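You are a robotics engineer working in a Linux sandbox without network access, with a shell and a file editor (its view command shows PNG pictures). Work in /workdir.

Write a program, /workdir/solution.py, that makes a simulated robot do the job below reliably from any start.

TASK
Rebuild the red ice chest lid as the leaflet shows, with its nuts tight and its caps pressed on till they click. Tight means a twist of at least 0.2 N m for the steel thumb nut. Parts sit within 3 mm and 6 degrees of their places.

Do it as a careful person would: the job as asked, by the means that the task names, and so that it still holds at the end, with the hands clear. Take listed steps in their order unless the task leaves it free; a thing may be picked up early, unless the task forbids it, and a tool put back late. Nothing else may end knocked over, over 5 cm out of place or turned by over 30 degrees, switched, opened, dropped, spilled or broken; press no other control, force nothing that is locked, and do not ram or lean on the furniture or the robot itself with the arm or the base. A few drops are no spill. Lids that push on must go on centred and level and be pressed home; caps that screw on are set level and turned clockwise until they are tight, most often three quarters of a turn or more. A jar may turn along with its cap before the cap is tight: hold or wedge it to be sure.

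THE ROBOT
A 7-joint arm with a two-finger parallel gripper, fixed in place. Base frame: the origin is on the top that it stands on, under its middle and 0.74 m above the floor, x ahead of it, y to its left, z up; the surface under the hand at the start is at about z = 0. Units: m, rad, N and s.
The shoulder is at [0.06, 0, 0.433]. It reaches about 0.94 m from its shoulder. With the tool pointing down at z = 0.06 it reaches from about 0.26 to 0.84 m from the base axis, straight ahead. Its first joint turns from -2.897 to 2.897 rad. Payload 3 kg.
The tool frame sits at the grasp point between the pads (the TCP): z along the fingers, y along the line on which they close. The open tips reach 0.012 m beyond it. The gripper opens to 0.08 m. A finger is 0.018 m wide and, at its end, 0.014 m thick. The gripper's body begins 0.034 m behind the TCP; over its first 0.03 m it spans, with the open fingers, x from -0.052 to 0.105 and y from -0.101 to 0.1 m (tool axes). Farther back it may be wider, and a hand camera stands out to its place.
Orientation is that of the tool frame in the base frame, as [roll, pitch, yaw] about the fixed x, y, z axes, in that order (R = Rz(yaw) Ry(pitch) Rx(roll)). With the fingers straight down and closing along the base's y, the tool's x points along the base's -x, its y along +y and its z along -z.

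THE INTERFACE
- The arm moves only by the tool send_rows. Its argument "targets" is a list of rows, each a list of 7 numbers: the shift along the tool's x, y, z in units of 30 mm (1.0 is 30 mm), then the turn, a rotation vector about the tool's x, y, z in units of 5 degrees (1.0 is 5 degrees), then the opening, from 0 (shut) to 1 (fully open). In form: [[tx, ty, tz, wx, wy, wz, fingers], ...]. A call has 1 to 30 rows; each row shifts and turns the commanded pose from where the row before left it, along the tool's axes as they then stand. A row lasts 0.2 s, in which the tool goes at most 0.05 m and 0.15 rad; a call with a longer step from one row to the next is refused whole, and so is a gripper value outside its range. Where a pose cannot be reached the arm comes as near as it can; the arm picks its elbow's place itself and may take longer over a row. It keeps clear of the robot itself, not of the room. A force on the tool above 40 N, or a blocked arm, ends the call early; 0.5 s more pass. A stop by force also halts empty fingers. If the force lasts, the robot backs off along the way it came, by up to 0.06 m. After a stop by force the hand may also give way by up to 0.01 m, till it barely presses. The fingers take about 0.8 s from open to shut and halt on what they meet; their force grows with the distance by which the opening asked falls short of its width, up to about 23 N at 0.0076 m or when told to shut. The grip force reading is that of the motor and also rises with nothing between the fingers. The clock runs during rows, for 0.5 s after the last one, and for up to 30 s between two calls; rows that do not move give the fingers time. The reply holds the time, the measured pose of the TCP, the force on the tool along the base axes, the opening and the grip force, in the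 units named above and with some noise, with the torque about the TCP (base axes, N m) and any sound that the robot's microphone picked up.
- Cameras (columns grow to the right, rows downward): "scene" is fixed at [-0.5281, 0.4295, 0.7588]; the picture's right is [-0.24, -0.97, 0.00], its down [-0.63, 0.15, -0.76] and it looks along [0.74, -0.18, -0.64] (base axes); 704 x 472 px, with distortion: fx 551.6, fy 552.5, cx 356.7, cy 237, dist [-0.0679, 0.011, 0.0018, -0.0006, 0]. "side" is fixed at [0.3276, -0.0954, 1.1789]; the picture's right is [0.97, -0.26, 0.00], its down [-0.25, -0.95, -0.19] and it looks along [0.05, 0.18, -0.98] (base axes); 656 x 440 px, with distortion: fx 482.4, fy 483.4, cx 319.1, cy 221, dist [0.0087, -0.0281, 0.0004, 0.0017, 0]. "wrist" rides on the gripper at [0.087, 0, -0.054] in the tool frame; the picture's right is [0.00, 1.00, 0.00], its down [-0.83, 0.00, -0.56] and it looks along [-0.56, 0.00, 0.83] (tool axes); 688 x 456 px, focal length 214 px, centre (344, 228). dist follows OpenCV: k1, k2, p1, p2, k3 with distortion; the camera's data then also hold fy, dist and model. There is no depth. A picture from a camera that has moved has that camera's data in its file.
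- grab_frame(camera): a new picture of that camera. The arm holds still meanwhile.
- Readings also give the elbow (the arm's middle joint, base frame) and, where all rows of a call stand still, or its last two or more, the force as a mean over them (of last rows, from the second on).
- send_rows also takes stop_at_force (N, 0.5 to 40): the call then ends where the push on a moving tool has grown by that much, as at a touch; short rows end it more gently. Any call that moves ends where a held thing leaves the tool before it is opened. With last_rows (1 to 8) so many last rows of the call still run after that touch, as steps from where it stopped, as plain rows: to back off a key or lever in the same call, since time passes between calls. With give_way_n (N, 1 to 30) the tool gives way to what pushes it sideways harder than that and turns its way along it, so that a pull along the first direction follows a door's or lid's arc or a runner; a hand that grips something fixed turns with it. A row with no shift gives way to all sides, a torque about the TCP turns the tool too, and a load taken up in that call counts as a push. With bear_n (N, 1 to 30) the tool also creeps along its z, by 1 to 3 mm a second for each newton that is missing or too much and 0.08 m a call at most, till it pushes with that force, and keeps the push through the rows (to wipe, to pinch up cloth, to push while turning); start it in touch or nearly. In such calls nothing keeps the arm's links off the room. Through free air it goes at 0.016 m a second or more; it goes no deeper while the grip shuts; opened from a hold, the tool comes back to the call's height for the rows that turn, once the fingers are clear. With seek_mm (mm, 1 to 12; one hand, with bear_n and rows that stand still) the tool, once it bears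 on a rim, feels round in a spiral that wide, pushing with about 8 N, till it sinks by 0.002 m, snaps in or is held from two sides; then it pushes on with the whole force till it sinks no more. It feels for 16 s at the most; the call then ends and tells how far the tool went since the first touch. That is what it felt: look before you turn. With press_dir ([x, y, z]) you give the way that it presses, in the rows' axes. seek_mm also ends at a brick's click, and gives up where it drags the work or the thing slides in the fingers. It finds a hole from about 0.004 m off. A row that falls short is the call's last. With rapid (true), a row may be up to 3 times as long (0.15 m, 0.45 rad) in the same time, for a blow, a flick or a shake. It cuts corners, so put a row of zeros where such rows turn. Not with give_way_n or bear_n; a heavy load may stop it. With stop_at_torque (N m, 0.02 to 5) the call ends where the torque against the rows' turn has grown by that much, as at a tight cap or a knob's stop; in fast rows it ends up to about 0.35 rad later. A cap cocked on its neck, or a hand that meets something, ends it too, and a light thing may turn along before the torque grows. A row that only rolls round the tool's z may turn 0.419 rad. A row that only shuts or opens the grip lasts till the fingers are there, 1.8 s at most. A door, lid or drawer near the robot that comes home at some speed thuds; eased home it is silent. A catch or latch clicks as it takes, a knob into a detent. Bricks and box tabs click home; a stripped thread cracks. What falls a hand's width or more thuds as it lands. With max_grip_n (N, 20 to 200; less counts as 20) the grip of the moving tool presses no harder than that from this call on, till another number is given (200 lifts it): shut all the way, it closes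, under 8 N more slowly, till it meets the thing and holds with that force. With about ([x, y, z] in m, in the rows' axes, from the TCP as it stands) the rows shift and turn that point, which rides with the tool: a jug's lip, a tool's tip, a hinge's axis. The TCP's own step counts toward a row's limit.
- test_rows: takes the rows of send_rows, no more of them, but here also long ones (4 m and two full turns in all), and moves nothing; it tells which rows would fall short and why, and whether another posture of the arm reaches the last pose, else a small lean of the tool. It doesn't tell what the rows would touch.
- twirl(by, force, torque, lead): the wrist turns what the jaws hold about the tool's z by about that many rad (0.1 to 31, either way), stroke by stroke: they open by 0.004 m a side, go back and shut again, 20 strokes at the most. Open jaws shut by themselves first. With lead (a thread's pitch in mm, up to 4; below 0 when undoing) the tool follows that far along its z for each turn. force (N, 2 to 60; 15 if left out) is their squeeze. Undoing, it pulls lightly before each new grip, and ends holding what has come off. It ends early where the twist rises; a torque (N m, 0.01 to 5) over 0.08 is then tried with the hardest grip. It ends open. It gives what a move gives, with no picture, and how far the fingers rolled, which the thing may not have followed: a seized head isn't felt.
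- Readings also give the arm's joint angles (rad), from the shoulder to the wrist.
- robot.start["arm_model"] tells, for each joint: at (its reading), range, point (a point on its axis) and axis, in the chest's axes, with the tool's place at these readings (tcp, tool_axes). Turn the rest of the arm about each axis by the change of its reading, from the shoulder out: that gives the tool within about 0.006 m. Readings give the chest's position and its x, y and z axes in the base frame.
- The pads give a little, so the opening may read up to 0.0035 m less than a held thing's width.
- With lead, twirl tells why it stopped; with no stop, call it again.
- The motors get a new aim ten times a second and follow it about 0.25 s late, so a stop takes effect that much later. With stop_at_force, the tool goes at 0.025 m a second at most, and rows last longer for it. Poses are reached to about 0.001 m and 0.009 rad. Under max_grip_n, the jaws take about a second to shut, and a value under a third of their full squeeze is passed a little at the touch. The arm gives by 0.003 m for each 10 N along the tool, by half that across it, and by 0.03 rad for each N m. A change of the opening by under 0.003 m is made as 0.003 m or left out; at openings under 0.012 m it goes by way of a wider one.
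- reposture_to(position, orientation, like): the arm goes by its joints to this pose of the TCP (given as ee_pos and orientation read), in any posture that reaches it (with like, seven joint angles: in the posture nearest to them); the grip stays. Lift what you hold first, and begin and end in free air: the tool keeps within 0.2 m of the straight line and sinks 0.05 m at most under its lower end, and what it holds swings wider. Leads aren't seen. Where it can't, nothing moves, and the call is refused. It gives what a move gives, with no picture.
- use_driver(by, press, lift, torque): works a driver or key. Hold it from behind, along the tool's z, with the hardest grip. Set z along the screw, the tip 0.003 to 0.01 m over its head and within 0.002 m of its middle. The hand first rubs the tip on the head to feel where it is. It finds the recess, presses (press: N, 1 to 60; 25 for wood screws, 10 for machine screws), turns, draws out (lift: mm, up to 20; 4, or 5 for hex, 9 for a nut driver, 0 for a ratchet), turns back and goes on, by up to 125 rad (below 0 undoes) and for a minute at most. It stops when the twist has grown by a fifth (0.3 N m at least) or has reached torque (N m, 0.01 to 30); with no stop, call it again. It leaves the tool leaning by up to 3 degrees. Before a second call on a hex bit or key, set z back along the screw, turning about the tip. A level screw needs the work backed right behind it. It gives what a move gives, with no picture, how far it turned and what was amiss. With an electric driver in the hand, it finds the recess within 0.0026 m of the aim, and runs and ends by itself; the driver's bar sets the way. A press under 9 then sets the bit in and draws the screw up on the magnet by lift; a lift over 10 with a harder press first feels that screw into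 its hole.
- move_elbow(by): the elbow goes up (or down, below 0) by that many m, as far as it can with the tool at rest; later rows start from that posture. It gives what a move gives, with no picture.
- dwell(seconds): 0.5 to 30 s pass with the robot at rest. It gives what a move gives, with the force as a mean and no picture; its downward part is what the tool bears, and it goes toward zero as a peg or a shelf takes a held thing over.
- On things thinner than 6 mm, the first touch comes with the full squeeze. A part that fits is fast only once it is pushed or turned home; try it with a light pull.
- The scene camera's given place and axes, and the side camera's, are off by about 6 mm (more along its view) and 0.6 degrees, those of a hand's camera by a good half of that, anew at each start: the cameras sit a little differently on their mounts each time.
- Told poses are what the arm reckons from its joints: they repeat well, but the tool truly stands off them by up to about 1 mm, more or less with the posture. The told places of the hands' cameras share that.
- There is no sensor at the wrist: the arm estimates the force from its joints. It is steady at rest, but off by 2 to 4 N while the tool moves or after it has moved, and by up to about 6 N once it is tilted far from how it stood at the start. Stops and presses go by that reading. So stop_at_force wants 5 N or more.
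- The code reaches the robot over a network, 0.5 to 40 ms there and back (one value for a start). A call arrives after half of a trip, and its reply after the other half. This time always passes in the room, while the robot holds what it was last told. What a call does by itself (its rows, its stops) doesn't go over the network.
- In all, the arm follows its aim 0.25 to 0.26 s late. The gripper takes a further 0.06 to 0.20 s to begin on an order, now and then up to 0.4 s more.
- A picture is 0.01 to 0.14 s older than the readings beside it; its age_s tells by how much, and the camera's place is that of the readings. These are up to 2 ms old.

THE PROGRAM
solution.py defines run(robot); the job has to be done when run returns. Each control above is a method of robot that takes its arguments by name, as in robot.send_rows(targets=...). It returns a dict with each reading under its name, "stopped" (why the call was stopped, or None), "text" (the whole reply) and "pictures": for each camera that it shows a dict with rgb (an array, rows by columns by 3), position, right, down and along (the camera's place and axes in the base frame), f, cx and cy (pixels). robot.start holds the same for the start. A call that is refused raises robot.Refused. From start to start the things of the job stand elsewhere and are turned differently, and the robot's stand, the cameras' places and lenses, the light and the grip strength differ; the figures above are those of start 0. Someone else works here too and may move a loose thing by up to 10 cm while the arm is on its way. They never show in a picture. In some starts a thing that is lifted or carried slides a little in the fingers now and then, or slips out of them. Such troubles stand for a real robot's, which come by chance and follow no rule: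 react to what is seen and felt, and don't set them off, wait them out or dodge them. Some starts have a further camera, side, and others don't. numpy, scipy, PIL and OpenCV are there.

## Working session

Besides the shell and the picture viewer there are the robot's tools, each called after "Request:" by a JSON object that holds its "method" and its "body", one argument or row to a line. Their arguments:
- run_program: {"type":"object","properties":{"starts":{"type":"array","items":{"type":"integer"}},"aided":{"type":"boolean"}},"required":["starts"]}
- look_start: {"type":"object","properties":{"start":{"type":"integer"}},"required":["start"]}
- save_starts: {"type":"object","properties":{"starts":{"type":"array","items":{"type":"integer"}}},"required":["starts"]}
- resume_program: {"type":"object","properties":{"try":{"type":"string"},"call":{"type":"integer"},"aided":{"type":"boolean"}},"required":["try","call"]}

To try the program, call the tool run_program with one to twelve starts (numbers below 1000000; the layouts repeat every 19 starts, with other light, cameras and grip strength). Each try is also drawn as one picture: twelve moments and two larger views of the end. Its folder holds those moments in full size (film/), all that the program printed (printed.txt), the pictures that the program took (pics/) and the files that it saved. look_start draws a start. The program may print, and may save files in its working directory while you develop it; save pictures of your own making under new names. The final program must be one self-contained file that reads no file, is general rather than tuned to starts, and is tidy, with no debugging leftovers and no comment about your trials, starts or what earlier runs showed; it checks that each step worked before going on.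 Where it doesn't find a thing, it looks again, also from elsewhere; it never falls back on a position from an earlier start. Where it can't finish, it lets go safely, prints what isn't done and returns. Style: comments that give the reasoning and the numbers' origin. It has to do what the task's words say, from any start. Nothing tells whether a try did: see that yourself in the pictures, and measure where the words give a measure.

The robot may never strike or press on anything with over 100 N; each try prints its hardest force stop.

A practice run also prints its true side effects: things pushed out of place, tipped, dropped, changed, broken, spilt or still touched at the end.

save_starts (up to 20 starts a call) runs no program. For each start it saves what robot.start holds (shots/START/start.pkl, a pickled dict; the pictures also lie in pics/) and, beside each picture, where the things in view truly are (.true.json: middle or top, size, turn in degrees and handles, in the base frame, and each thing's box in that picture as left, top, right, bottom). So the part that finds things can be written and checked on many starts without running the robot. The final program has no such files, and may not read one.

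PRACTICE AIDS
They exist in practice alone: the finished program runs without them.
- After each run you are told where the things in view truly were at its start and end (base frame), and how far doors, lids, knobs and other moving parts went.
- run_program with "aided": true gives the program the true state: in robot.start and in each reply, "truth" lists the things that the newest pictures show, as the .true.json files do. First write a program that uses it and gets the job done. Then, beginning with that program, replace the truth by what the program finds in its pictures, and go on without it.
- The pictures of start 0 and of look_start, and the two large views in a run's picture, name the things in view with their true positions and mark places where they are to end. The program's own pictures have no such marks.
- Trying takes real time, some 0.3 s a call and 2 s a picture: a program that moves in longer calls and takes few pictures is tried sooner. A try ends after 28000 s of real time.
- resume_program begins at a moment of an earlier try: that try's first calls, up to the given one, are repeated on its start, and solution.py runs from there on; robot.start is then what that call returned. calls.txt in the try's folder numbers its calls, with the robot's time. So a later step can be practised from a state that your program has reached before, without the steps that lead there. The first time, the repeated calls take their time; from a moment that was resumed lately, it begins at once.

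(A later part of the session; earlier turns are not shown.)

```bash
cd /workdir/dev; cat src/50_bench.py
```

```text
# ---------------------------------------------------------------------------
# What stands where, and the looks that find it out.
# ---------------------------------------------------------------------------

LEAFLET_LEAN = turn(x=60 * DEG)
LEAFLET_SIZE = (0.214, 0.306)  # half its width, and its length up the slope
LEAFLET_BEHIND = 0.236         # its foot stands about this far behind the nest's middle
NEIGHBOUR = -0.39              # another job fills the table to the left of this


class Bench:
    """The state of the workplace. Its frame is the nest's, with y pointing away from the robot."""

    CELL = 5 * MM
    LINE = np.arange(-0.9, 0.9, CELL)   # the cells' places along either axis

    def __init__(self):
        self.frame = None
        self.nest = None       # the shell's pose between its cleats
        self.shell = None
        self.leaflet = None    # the middle of its lower edge
        self.wood = None       # the cells that have been seen as bare table
        self.bounds = None     # how far the table has been seen to reach: right, near, far
        self.loose = []        # parts on the table
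        self.mounted = []      # parts on the shell, with poses in the shell's frame
        self.held = None       # the part in the hand, with its pose in the tool frame
        self.strays = []       # parts that have fallen, in the poses in which they were last known
        self.phantoms = []     # what looked like a part, but proved otherwise
        self.reserved = []     # boxes round places that are to stay free

    def discard(self, part):
        """Strike a part off the list. One that seemed to lie awry has to be looked for again."""
        self.loose.remove(part)
        self.phantoms.append(part)
        if part.awry:
            self.strays.append(part)

    def distrust(self, part):
        """Have a part looked at anew, as it may have been seen amiss or have been upset."""
        part.doubt()
        if part.awry and part in self.loose:
            self.discard(part)

    def listed(self, kind):
        """The loose parts of a kind, the surest first."""
        return sorted([part for part in self.loose if part.kind == kind and part.merit > 0.25], key=lambda part: -part.merit)

    def wanted(self, kind):
        """How many parts of a kind should still lie on the table."""
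        return NEEDED[kind] - sum(part.kind == kind for part in self.mounted)

    def lacks(self, kind):
        return len(self.listed(kind)) < self.wanted(kind)

    def settle(self, shell, views, paleness):
        """Begin the bench anew from the shell's pose."""
        self.nest = self.shell = self.frame = shell
        if carry(inverse(shell), [(*AXIS, 0)])[0, 1] > 0:
            self.frame = shell @ turn(z=np.pi)
        self.wood = None
        self.see_table(views, paleness)

    def wood_in(self, view, paleness):
        """The cells that a view shows as wood, which is much redder than the pale things."""
        x, y = np.meshgrid(self.LINE, self.LINE)
        pixels = view.project(carry(self.frame, np.stack([x, y, 0 * x], -1)))
        wood = sample(view.redness * view.clear, pixels) > paleness + 0.28
        return binary_erosion(wood, iterations=1 + int(view.doubt / self.CELL))

    def see_table(self, views, paleness):
        """Extend the table's known bounds by the rows and columns that hold 10 cm of wood."""
        self.wood = np.any([self.wood_in(view, paleness) for view in views]
                           + [self.wood] * (self.wood is not None), 0)
        self.bounds = []
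        for axis, side in ((0, 1), (1, -1), (1, 1)):
            lacking = (self.wood.sum(axis) * self.CELL < 0.1) & (side * self.LINE > 0.3)
            self.bounds.append(side * np.abs(self.LINE[lacking]).min(initial=0.9))

    def is_table(self, points):
        """For each set of points, whether all are over the table and most have been seen bare."""
        local = carry(inverse(self.frame), points)[..., :2]
        bare = sample(self.wood.astype(np.float32), (local - self.LINE[0]) / self.CELL)
        return (bare.mean(-1) > 0.6) & (local.min(-2) > (NEIGHBOUR, self.bounds[1] + 0.01)).all(-1)

    def neighbour(self):
        """The stretch of table on which the small things of the neighbouring job may lie."""
        return Box((-1.2, -0.15, 0), (NEIGHBOUR - 0.01, 0.3, 0.045), self.frame)

    def screens(self):
        """What stands tall round the job: leaflets, the neighbouring job's large things, and walls.

        Walls stand 1 cm beyond where the table ends, behind and to the right. Until the leaflet
        has been seen it may be 8 cm along and 3 cm across from its place behind the nest.
        """
        right, _, far = self.bounds
        behind, (half, length) = self.frame @ shift(y=LEAFLET_BEHIND), LEAFLET_SIZE
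        stand, along, across = (behind, 0.08, 0.03) if self.leaflet is None else (self.leaflet, 0, 0)
        return [Box((-half - along, 0, -0.2), (half + along, length, across), stand @ LEAFLET_LEAN, 8 * MM),
                Box((-0.8, 0, -0.2), (-0.29, length, 0.015), behind @ LEAFLET_LEAN),
                Box((-1.2, -0.11, 0), (NEIGHBOUR - 0.05, 0.3, 0.075), self.frame),   # its cartons are 7 cm high,
                Box((-1.2, -0.15, 0), (NEIGHBOUR - 0.17, 0.3, 0.2), self.frame),     # its chest is higher
                Box((-2, far, 0), (2, 2, 2), self.frame),
                Box((right, -2, 0), (2, 2, 2), self.frame)]

    def furniture(self):
        """What the arm keeps off besides the job."""
        return self.screens() + [self.neighbour()]

    def cleats(self):
        """The four strips of the nest, 12 mm high."""
        ends = [((-45, 99, 0), (45, 114, 12)), ((149, -38, 0), (164, 38, 12))]
        return [Box(np.array(low) * MM, np.array(high) * MM, self.nest @ turn(z=yaw))
                for (low, high), yaw in product(ends, (0, np.pi))]

    def shell_boxes(self):
        """The shell's body, its studs and posts, and what is mounted on it."""
        boxes = [Box(SHELL_SIZE * (-1, -1, 0), SHELL_SIZE, self.shell)]
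        boxes += [Box((*xy, DECK), (*xy, STUD_TOP - 3 * MM), self.shell, 3 * MM) for xy in (*STUDS, *POSTS)]
        return boxes + self.mounted_boxes(self.shell)

    def mounted_boxes(self, shell, pad=0.0):
        return [box for part in self.mounted for box in part.within(shell).boxes(pad)]

    def obstacles(self, *but):
        """All that stands in the hand's way, but for what it holds and the parts named."""
        if self.shell is None:
            return []
        lifted = any(part and part.kind in WHOLE for part in (self.held, *but))
        loose = [part.box(2 * MM) for part in self.loose if part not in but]
        return self.furniture() + self.cleats() + ([] if lifted else self.shell_boxes()) + loose

    def shell_edges(self, view, pose):
        """The deck's rim and the rims of its empty pockets, as far as they show."""
        rows = np.concatenate([RIM] + POCKET_RIMS)
        return rows[view.shows(carry(pose, rows[:, 0]), STAND + self.mounted_boxes(pose, 2 * MM))]

    def shell_in(self, view, near):
        """The shell's pose as one close view shows it round a point, or None.

        It includes the play of the arm's joints in that posture, so it suits the next move only.
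        """
        fit = EdgeFit([view], self.shell_edges, self.shell, (2.5 * MM, 2.5 * MM, 0.5 * MM, 0, 0, 1 * DEG),
                      bright=True, pivot=shift(*near))
        note("shell", round(fit.support, 2), fit.count, fit.change * fit.spread / MM)
        return shift(z=-fit.pose[2, 3]) @ fit.pose if fit.support > 0.7 and fit.count > 15 else None

    def find_leaflet(self, views, paleness):
        """Place the leaflet where its lower and right edges best part the white sheet from the wood."""
        half, slope = LEAFLET_SIZE[0], LEAFLET_LEAN[:3, 1]
        pairs = [((x, 0, 0) + gap * slope, (x, -gap, 0))
                 for x, gap in lattice(np.linspace(-half, half, 16), (3 * MM, 8 * MM))]
        pairs += [((half - gap, 0, 0) + up * slope, (half + gap, 0, 0) + up * slope)
                  for up, gap in lattice(np.arange(2, 26, 4) * MM, (3 * MM, 8 * MM, 14 * MM))]
        poses = np.array([self.frame @ level(*place) for place in lattice(
            np.arange(-0.09, 0.09, 4 * MM), np.arange(0.2, 0.27, 3 * MM), np.arange(-5, 6) * DEG)])
        points, scores = carry(poses, np.reshape(pairs, (-1, 3))), 0.0
        for view in [view for view in views if apart(view.pose, self.frame @ shift(y=LEAFLET_BEHIND)) < 0.6]:
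            pixels = view.project(points)
            wood = sample(np.clip((view.redness - paleness - 0.12) / 0.16, 0, 1).astype(np.float32), pixels)
            seen = sample(view.clear, pixels)
            scores += ((wood[:, 1::2] - wood[:, ::2]) * seen[:, 1::2] * seen[:, ::2]).sum(1)
        self.leaflet = poses[np.argmax(scores)]

    def plan(self, views, deck_colour, place=None, reach=2.0):
        """The table as the views show it, within `reach` of a place.

        It runs on to the left as far as a part may stick out that someone has moved there.
        """
        right, near, far = self.bounds
        middle = (inverse(self.frame) @ (self.frame if place is None else place))[:2, 3]
        low, high = np.maximum((NEIGHBOUR - 0.14, near), middle - reach), np.minimum((right, far), middle + reach)
        shell = self.shell_boxes()[:1] + self.mounted_boxes(self.shell)
        plan = Plan(views, self.frame, low, np.maximum(high, low + 0.01), deck_colour,
                    STAND + self.screens() + shell, self.neighbour())
        for box in self.cleats() + shell + [part.box(3 * MM) for part in self.loose if part.awry]:
            plan.exclude(box)
        return plan

    def relist(self, plan, covered):
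        """Take the flat parts from a plan, as far as it is meant to have `covered` them."""
        parts = list(filter(covered, plan.parts()))
        for part in parts:
            part.merit /= 2 ** part.among(self.phantoms, 8 * MM)
        checked = [part for part in self.loose if part.merit == 1 and not part.awry and covered(part)]
        parts = [next((old for old in checked if part.among([old], 5 * MM)), part) for part in parts]
        self.loose = [part for part in self.loose if part.awry or not covered(part)] + parts
        note("listed", [(p.kind, p.pose[:2, 3].round(3).tolist(), round(float(p.merit), 2)) for p in parts])


class Eyes:
    """Aims the hand camera and keeps the bench up to date."""

    def __init__(self, arm, bench):
        self.arm, self.bench = arm, bench
        self.lens = Camera(arm.robot.start["pictures"]["wrist"])   # in the tool frame
        self.lens.pose = inverse(arm.pose) @ self.lens.pose
        self.mount = np.eye(4)
        self.deck_colour = np.array([125.0, 110.0, 90.0])   # beige; measured once the shell is found
        self.portraits = []    # the last views of the lid in good order

    @property
    def paleness(self):
        return np.log(self.deck_colour[0] / self.deck_colour[1])

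    def snap(self):
        picture = self.arm.robot.grab_frame(camera="wrist")["pictures"]["wrist"]
        screens = self.bench.held.within(self.arm.pose).boxes(3 * MM) if self.bench.held else []
        view = View(picture, self.mount, past_hand(self.lens, self.arm.opening), 0.0, screens)
        view.tool, view.posture = self.arm.aim, self.arm.joints
        return view

    def aims(self, target, distances, tilts=(0, 20, -20, 40), rows=(130, 210)):
        """Tool poses that show the target in the picture's middle column, from all sides."""
        poses = []
        for distance, tilt, row, yaw in product(distances, tilts, rows, np.arange(0, 360, 30)):
            ray = self.lens.pose[:3, :3] @ unit(np.array([0, (row - self.lens.centre[1]) / self.lens.focal[1], 1]))
            poses.append(shift(*target) @ turn(z=yaw * DEG) @ DOWN @ turn(y=tilt * DEG)
                         @ shift(*-(self.lens.eye + distance * ray)))
        return np.array(poses)

    def sharpness(self, poses, points):
        """For each tool pose and each point on a level face, the pixels to a millimetre; 0 if unseen."""
        clear = cv2.erode(past_hand(self.lens, self.arm.opening), np.ones((25, 25), np.uint8), borderValue=0)
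        local = carry(np.linalg.inv(poses), points)
        seen = sample(clear, self.lens.project(local)) > 0
        eyes = carry(poses, [self.lens.eye])[:, 0]
        for box in STAND + (self.bench.furniture() if self.bench.shell is not None else []):
            seen &= ~box.hides(eyes[:, None], points)
        distance = np.linalg.norm(points - eyes[:, None], axis=-1)
        steep = np.maximum(eyes[:, None, 2] - points[:, 2], 0) / distance
        return seen * self.lens.focal[0] * MM / distance * np.sqrt(steep)

    def look(self, poses, worth):
        """Take a picture from the worthiest of the poses that the arm can take with 12 mm to spare."""
        boxes = [Box(-box.half, box.half, box.frame, box.pad + 0.012) for box in self.bench.obstacles()]
        usable = (worth > 0) & (self.arm.hand_gap(poses, self.arm.opening, boxes, self.arm.load) > 6 * MM)
        order = [i for i in np.argsort(-worth) if usable[i]]
        for first in range(0, min(len(order), 320), 16):
            batch = order[first:first + 16]
            postures, costs = self.arm.postures(poses[batch][:, None], self.arm.opening, boxes, self.arm.load)
            gain = worth[batch] / worth[order[0]] - 0.15 * costs
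            for k in [k for k in np.argsort(-gain) if np.isfinite(costs[k])][:3]:
                try:
                    self.arm.travel(poses[batch[k]], postures[k])
                except Trouble:
                    if self.arm.dropped:
                        raise
                    continue
                return self.snap()
        return None

    def look_anew(self, target, points, distance, before):
        """A picture of the points round a target, from another side than the views `before`."""
        poses = self.aims(target, (distance, distance + 0.04))
        worth = np.minimum(self.sharpness(poses, points), 1.2).mean(1)
        for view in before:
            turned = wrap(np.array([heading(pose) for pose in poses]) - heading(view.tool))
            worth *= np.clip(np.abs(turned), 0.1, 1.3)
        return self.look(poses, worth)

    def look_round(self, target, points, distances):
        """Pictures of the points round a target, each from another side."""
        views = []
        for distance in distances:
            views += filter(None, [self.look_anew(target, points, distance, views)])
        return views

    # -- the shell --

    def find_shell(self):
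        """Find the shell and give close views of it. Where the first pictures mislead, add some from high above."""
        pictures = self.arm.robot.start["pictures"]
        views = [View(picture, clear=past_hand(self.lens, WIDE) if camera == "wrist" else None)
                 for camera, picture in pictures.items()]
        inward = np.append(AXIS + unit(self.arm.pose[:2, 3] - AXIS) * 0.33, 0.38)
< truncated lines 276-286 >
...t."""
        bench, matches, close, taken = self.bench, [], [], []
        bench.settle(guess, views, self.paleness)
        rims = np.concatenate([RIM] + POCKET_RIMS)[::4, 0]
        for distance in (0.26, 0.17, 0.15, 0.17, 0.15):
            view = self.look_anew((*bench.shell[:2, 3], DECK), carry(bench.shell, rims), distance, taken)
            if view is None:
                continue
            taken.append(view)
            # Before the first calibration the camera's distance is uncertain too: try three.
            starts = [(0, (8 * MM, 8 * MM, 4 * MM, 0.005, 0.005, 2 * DEG))] if matches else [
                (z, (0.025, 0.025, 4 * MM, 0.005, 0.005, 5 * DEG)) for z in (-7 * MM, 0, 7 * MM)]
            fit = max((EdgeFit([view], bench.shell_edges, shift(z=z) @ bench.shell, spread, bright=True)
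                       for z, spread in starts), key=lambda fit: fit.support)
            note("study", round(fit.support, 2), fit.count)
            if fit.support < 0.7 or fit.count < 60:
                views.append(view)
                if not matches:
                    return []
                continue
            matches += fit.matches
            close.append(view)
            self.mount, bench.shell = calibrate(matches, self.mount, bench.shell)
            for view in close:
                view.pose = view.told @ self.mount
            bench.settle(bench.shell, views + close, self.paleness)
        if len(close) < 3:
            return []
        bench.nest = bench.shell = self.hinge_side_out(close)
        ribs = carry(bench.shell, lattice((-0.059, 0, 0.059), np.linspace(-0.06, 0.06, 7), (DECK,)))
        self.deck_colour = np.median([colour for view in close for colour in
                                      sample(view.rgb, view.project(ribs)[None])[0][view.shows(ribs, STAND)]], axis=0)
        return close

    def hinge_side_out(self, views):
        """Turn the shell's frame half round if its studs and pins stand where plain deck should be."""
        patch = lattice(np.arange(-5, 6) * MM, np.arange(-5, 6) * MM, (DECK,))
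        marks = [(x + pin, y, 0) for (x, y), pin in product(STUDS, (-18 * MM, 0, 18 * MM))]
        roughness = []
        for pose in (self.bench.shell, self.bench.shell @ turn(z=np.pi)):
            patches = [(view, carry(pose, patch + mark)) for view, mark in product(views, marks)]
            greens = [sample(view.rgb, view.project(points)[None])[0, :, 1] for view, points in patches
                      if view.shows(points, STAND).all()]
            roughness.append(np.median([green.std() / green.mean() for green in greens] or [0]))
        return self.bench.shell @ turn(z=np.pi * (roughness[1] > roughness[0]))

    def follow_shell(self):
        """Measure the shell anew from two sides: work on it shifts it, and so may other people."""
        bench, views = self.bench, []
        for distances, doubts in (((0.17, 0.22), (4 * MM, 20 * MM)), ((0.28, 0.28), (20 * MM,))):
            views += self.look_round((*bench.shell[:2, 3], DECK), carry(bench.shell, RIM[::4, 0]), distances)
            guesses = [bench.shell] if len(doubts) > 1 else [
                guess @ turn(z=np.pi * (guess[:, 0] @ bench.shell[:, 0] < 0)) for guess in shell_guesses(views)[:3]]
            for guess, doubt in product(guesses, doubts):
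                fit = EdgeFit(views, bench.shell_edges, guess, (doubt, doubt, 0, 0, 0, doubt / 0.15), bright=True)
                note("follow", round(fit.support, 2), fit.count, (inverse(bench.shell) @ fit.pose)[:2, 3] / MM, heading(inverse(bench.shell) @ fit.pose) / DEG)
                # The long sides alone give 0.6; but between its cleats the shell cannot have slid along them.
                if fit.support > (0.55 if differ(fit.pose, bench.nest) < 3 * MM else 0.7) and fit.count > 60:
                    bench.shell = fit.pose
                    return views
        raise Trouble("the shell was not found again")

    # -- the table --

    def table_points(self, cell):
        """Points of the table, between the neighbouring job and the walls, that the arm might reach."""
        right, near, far = self.bench.bounds
        points = carry(self.bench.frame, lattice(np.arange(-0.36, right - 0.02, cell),
                                                 np.arange(near + 0.02, far - 0.02, cell), (0.01,)))
        taken = np.any([box.distance(points) < 0 for box in STAND + self.bench.furniture() + self.bench.shell_boxes()], 0)
        return points[~taken & (np.linalg.norm(points[:, :2] - AXIS, axis=1) < 0.95)]

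    def cover(self, views, enough=0.5):
        """Add pictures until they show all of the table with `enough` pixels to a millimetre."""
        points = self.table_points(0.04)
        poses = np.concatenate([self.aims(target, (0.3,), (0, -20, 30), (170,))[k % 2::2]
                                for k, target in enumerate(self.table_points(0.12))])
        poses = poses[self.arm.hand_gap(poses, self.arm.opening, self.bench.obstacles()) > 0.02]
        covers, wanted = self.sharpness(poses, points) > enough, np.ones(len(points), bool)
        while len(views) < 24:
            for view in views:
                wanted &= self.sharpness(view.tool[None], points)[0] < 0.95 * enough
            worth = (covers & wanted).sum(1).astype(float)
            view = self.look(poses, worth * (worth >= 2))
            if view is None:
                break
            views.append(view)
            self.bench.see_table([view], self.paleness)

    def survey(self, views):
        """List all loose parts. Once the leaflet is placed, more of the table is known to be open."""
        if self.bench.leaflet is None:
            corner = carry(self.bench.frame, lattice(np.arange(0.12, 0.31, 0.03), (0.16, 0.19), (0,)))
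            views += self.look_round(corner.mean(0), corner, (0.24, 0.24))
            self.bench.find_leaflet(views, self.paleness)
            note("leaflet", (inverse(self.bench.frame) @ self.bench.leaflet)[:2, 3] / MM)
        self.cover(views)
        self.bench.relist(self.bench.plan(views, self.deck_colour), lambda part: True)

    def look_about(self, place, radius):
        """A plan of the table round a place; it runs on by half a liner's length."""
        points = self.table_points(0.02)
        points = points[np.argsort(np.linalg.norm(points[:, :2] - place[:2, 3], axis=1))[:int(np.pi * (radius / 0.02) ** 2)]]
        views = self.look_round((*place[:2, 3], 0), points, (0.22, 0.22, 0.18))
        return self.bench.plan(views, self.deck_colour, place, radius + 0.16)

    def search(self, place, radius=0.13):
        """List anew the parts round a place; by default as far as someone may have moved one."""
        self.bench.relist(self.look_about(place, radius), lambda part: apart(part.pose, place) < radius)

    def identify(self, part, views):
        """Measure a part in close views, or strike it off the list; gives whether it is there.

        The first time, the kinds that it may have been taken for are tried too.
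        """
        guesses = [part]
        if part.merit < 1:
            middle = part.box().frame
            for kind in rivals_of(part.kind):
                centre = Part(kind, np.eye(4)).box().frame[:3, 3]
                guesses += [Part(kind, middle @ turn(z=yaw) @ shift(-centre[0], -centre[1], -middle[2, 3]))
                            for yaw in ((0, np.pi) if PERIOD[kind] > np.pi else (0,)) if yaw or kind != part.kind]
        fits = [fit_part(views, guess, (4 if part.awry else 8) * MM, self.bench.shell_boxes()) for guess in guesses]
        fit, guess = max(zip(fits, guesses), key=lambda pair: pair[0].support + 0.06 * (pair[1] is part))
        found = Part(guess.kind, fit.pose)
        note("inspect", [(g.kind, round(f.support, 2), f.count) for g, f in zip(guesses, fits)], (fit.pose[:3, 3] - part.pose[:3, 3]) / MM)
        # Real parts have 0.6 of their edges and 0.75 of their colour; knots in the wood 0.5 and 0.25.
        if fit.count < 15 or (fit.support < 0.3 if part.awry else
                              min(fit.support, colour_of_top(views, found, self.deck_colour)) < 0.45):
            self.bench.discard(part)
            return False
        part.kind, part.pose, part.merit = found.kind, by_its_bore(views, found), 1.0
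        part.rival = max((Part(guess.kind, other.pose, other.support - fit.support) for other, guess in zip(fits, guesses)
                          if guess.kind != part.kind), key=lambda rival: rival.merit, default=None)
        return True

    def check(self, parts):
        """Look closely, from two sides, at parts that have been seen only from afar."""
        self.arm.set_fingers(WIDE)
        for part in parts:
            self.identify(part, self.look_round(part.middle, part.middle[None], (0.11 + 0.7 * part.shape.radius,) * 2))

    def sort_out(self, kind):
        """See whether a part that is lacking has been taken for its rival.

        If close looks still leave one too many of the rival, it is the one that they told least clearly.
        """
        bench = self.bench
        for other in set(rivals_of(kind)) - {kind}:
            for part in reversed(bench.listed(other)):
                if bench.lacks(kind) and not part.awry:
                    part.doubt()
                    self.check([part])
            suspects = [part for part in bench.listed(other) if part.rival]
            if suspects and bench.lacks(kind) and len(bench.listed(other)) > bench.wanted(other):
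                part = max(suspects, key=lambda part: part.rival.merit)
                part.kind, part.pose, part.rival = kind, part.rival.pose, None

    def take_stock(self, kinds=tuple(NEEDED)):
        """Check the doubtful parts, and make up for what the leaflet's count lacks of these kinds."""
        bench = self.bench
        self.check([part for part in bench.loose if 0.25 < part.merit < 0.55])
        for kind in filter(bench.lacks, kinds):
            self.sort_out(kind)
        for kind in filter(bench.lacks, kinds):   # it may have been knocked over, or lie on the lid
            self.hunt(Part(kind, bench.shell))

    # -- parts that have fallen --

    def spots_on_lid(self, kind):
        """Where the lid looks otherwise than in its last portraits, the likeliest spot first."""
        size, found = SHAPES[kind].radius, []
        spots = carry(self.bench.shell, lattice(np.arange(-0.18, 0.18, 3 * MM), np.arange(-0.13, 0.13, 3 * MM),
                                                (0.025, 0.037, 0.05)))
        for before in self.portraits:
            self.arm.travel(before.tool, before.posture)
            after = self.snap()
            clear, pixels = (before.clear * after.clear).astype(np.float32), after.project(spots)[None]
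            change = cv2.GaussianBlur(changes(before, after) * clear, (0, 0), 0.6 * size * after.focal[0] / 0.2)
            found.append(np.where(sample(clear, pixels) > 0.99, sample(change, pixels), np.nan)[0])
        # A change counts as far as both views show it, and half where only one can.
        score = np.nan_to_num(np.fmin.reduce(found) / (1 + np.isnan(found).sum(0))) if found else np.zeros(1)
        for _ in range(3):
            note("change", spots[score.argmax()], round(float(score.max()), 2))
            if score.max() < 0.08:
                break
            spot = spots[score.argmax()]
            yield spot
            score[np.linalg.norm(spots - spot, axis=1) < size + 0.015] = 0

    def spots_on_table(self, kind, plan):
        for part in self.bench.loose:
            if part.merit > 0.55:
                plan.exclude(part.box(3 * MM))
        return plan.likely_spots(kind)

    def spots_for(self, stray):
        """Where a part that has gone astray may lie. The pictures are taken only as they are needed."""
        over_lid = self.bench.shell_boxes()[0].distance(stray.middle * (1, 1, 0)) < stray.shape.radius
        if over_lid:
            yield from self.spots_on_lid(stray.kind)
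        yield from self.spots_on_table(stray.kind, self.look_about(stray.pose, 0.13))
        if not over_lid:
            yield from self.spots_on_lid(stray.kind)
        views = []
        self.cover(views)
        yield from self.spots_on_table(stray.kind, self.bench.plan(views, self.deck_colour))

    def study(self, kind, spot):
        """The part that best explains three close views of a spot, however it lies; its merit tells how well."""
        bench, size = self.bench, SHAPES[kind].radius
        views = self.look_round(spot, spot + np.c_[circle(size, sides=8), np.zeros(8)], (0.11 + 0.7 * size,) * 3)
        if len(views) < 2:
            return Part(kind, shift(*spot))
        doubt, boxes = max(10 * MM, size / 4), bench.shell_boxes()
        guesses = list(ways_to_lie(kind, spot, doubt, [TABLE] + bench.cleats() + boxes))
        for seat in STEPS if PERIOD[kind] else ():
            if seat.kind == kind and seat not in bench.mounted and seat.within(bench.shell).box().distance(spot) < 0.02:
                guesses += ways_to_sit(seat.within(bench.shell))
        part = fit_stray(views, kind, guesses, doubt, boxes, self.deck_colour)
        for cue in (by_its_bore, by_its_face):
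            part.pose = cue(views, part)
        note("studied", kind, part.middle / MM, round(part.merit, 2), "tilt", np.arccos(part.pose[2, 2].clip(-1, 1)) / DEG)
        feet = carry(part.pose, part.shape.corners)[part.shape.corners[:, 2] < 1 * MM, 2]
        if np.abs(feet).max() < 4 * MM:
            part.pose = fit_part(views, Part(kind, level(*part.pose[:2, 3], heading(part.pose))), 3 * MM, boxes).pose
        return part

    def hunt(self, stray):
        """Find a part that has fallen, and list it in place of whatever it was taken for.

        A true pose has a merit of 0.5 to 1, but straight edges and shadows can give a false one 0.4.
        So a find under 0.6 has to outdo all other spots, and one that has misled before counts for less.
        """
        bench, finds = self.bench, {}
        known = [part.within(bench.shell) for part in bench.mounted] + [part for part in bench.loose if part.merit > 0.55]
        for spot in self.spots_for(stray):
            part = self.study(stray.kind, spot)
            if part.merit > 0.42 and not part.among(known, 8 * MM):
                finds[part] = part.merit * 0.85 ** part.among(bench.phantoms, 15 * MM)
                if finds[part] > 0.6:
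                    break
        if finds:
            part = Part(stray.kind, max(finds, key=finds.get).pose, 1.0)
            bench.loose = [other for other in bench.loose
                           if other.merit > 0.55 or part.box(5 * MM).distance(other.middle) > 0] + [part]

    def round_up(self):
        """Look for everything that has gone astray."""
        while self.bench.strays:
            self.arm.set_fingers(WIDE)
            self.hunt(self.bench.strays[0])
            self.bench.strays.pop(0)
```

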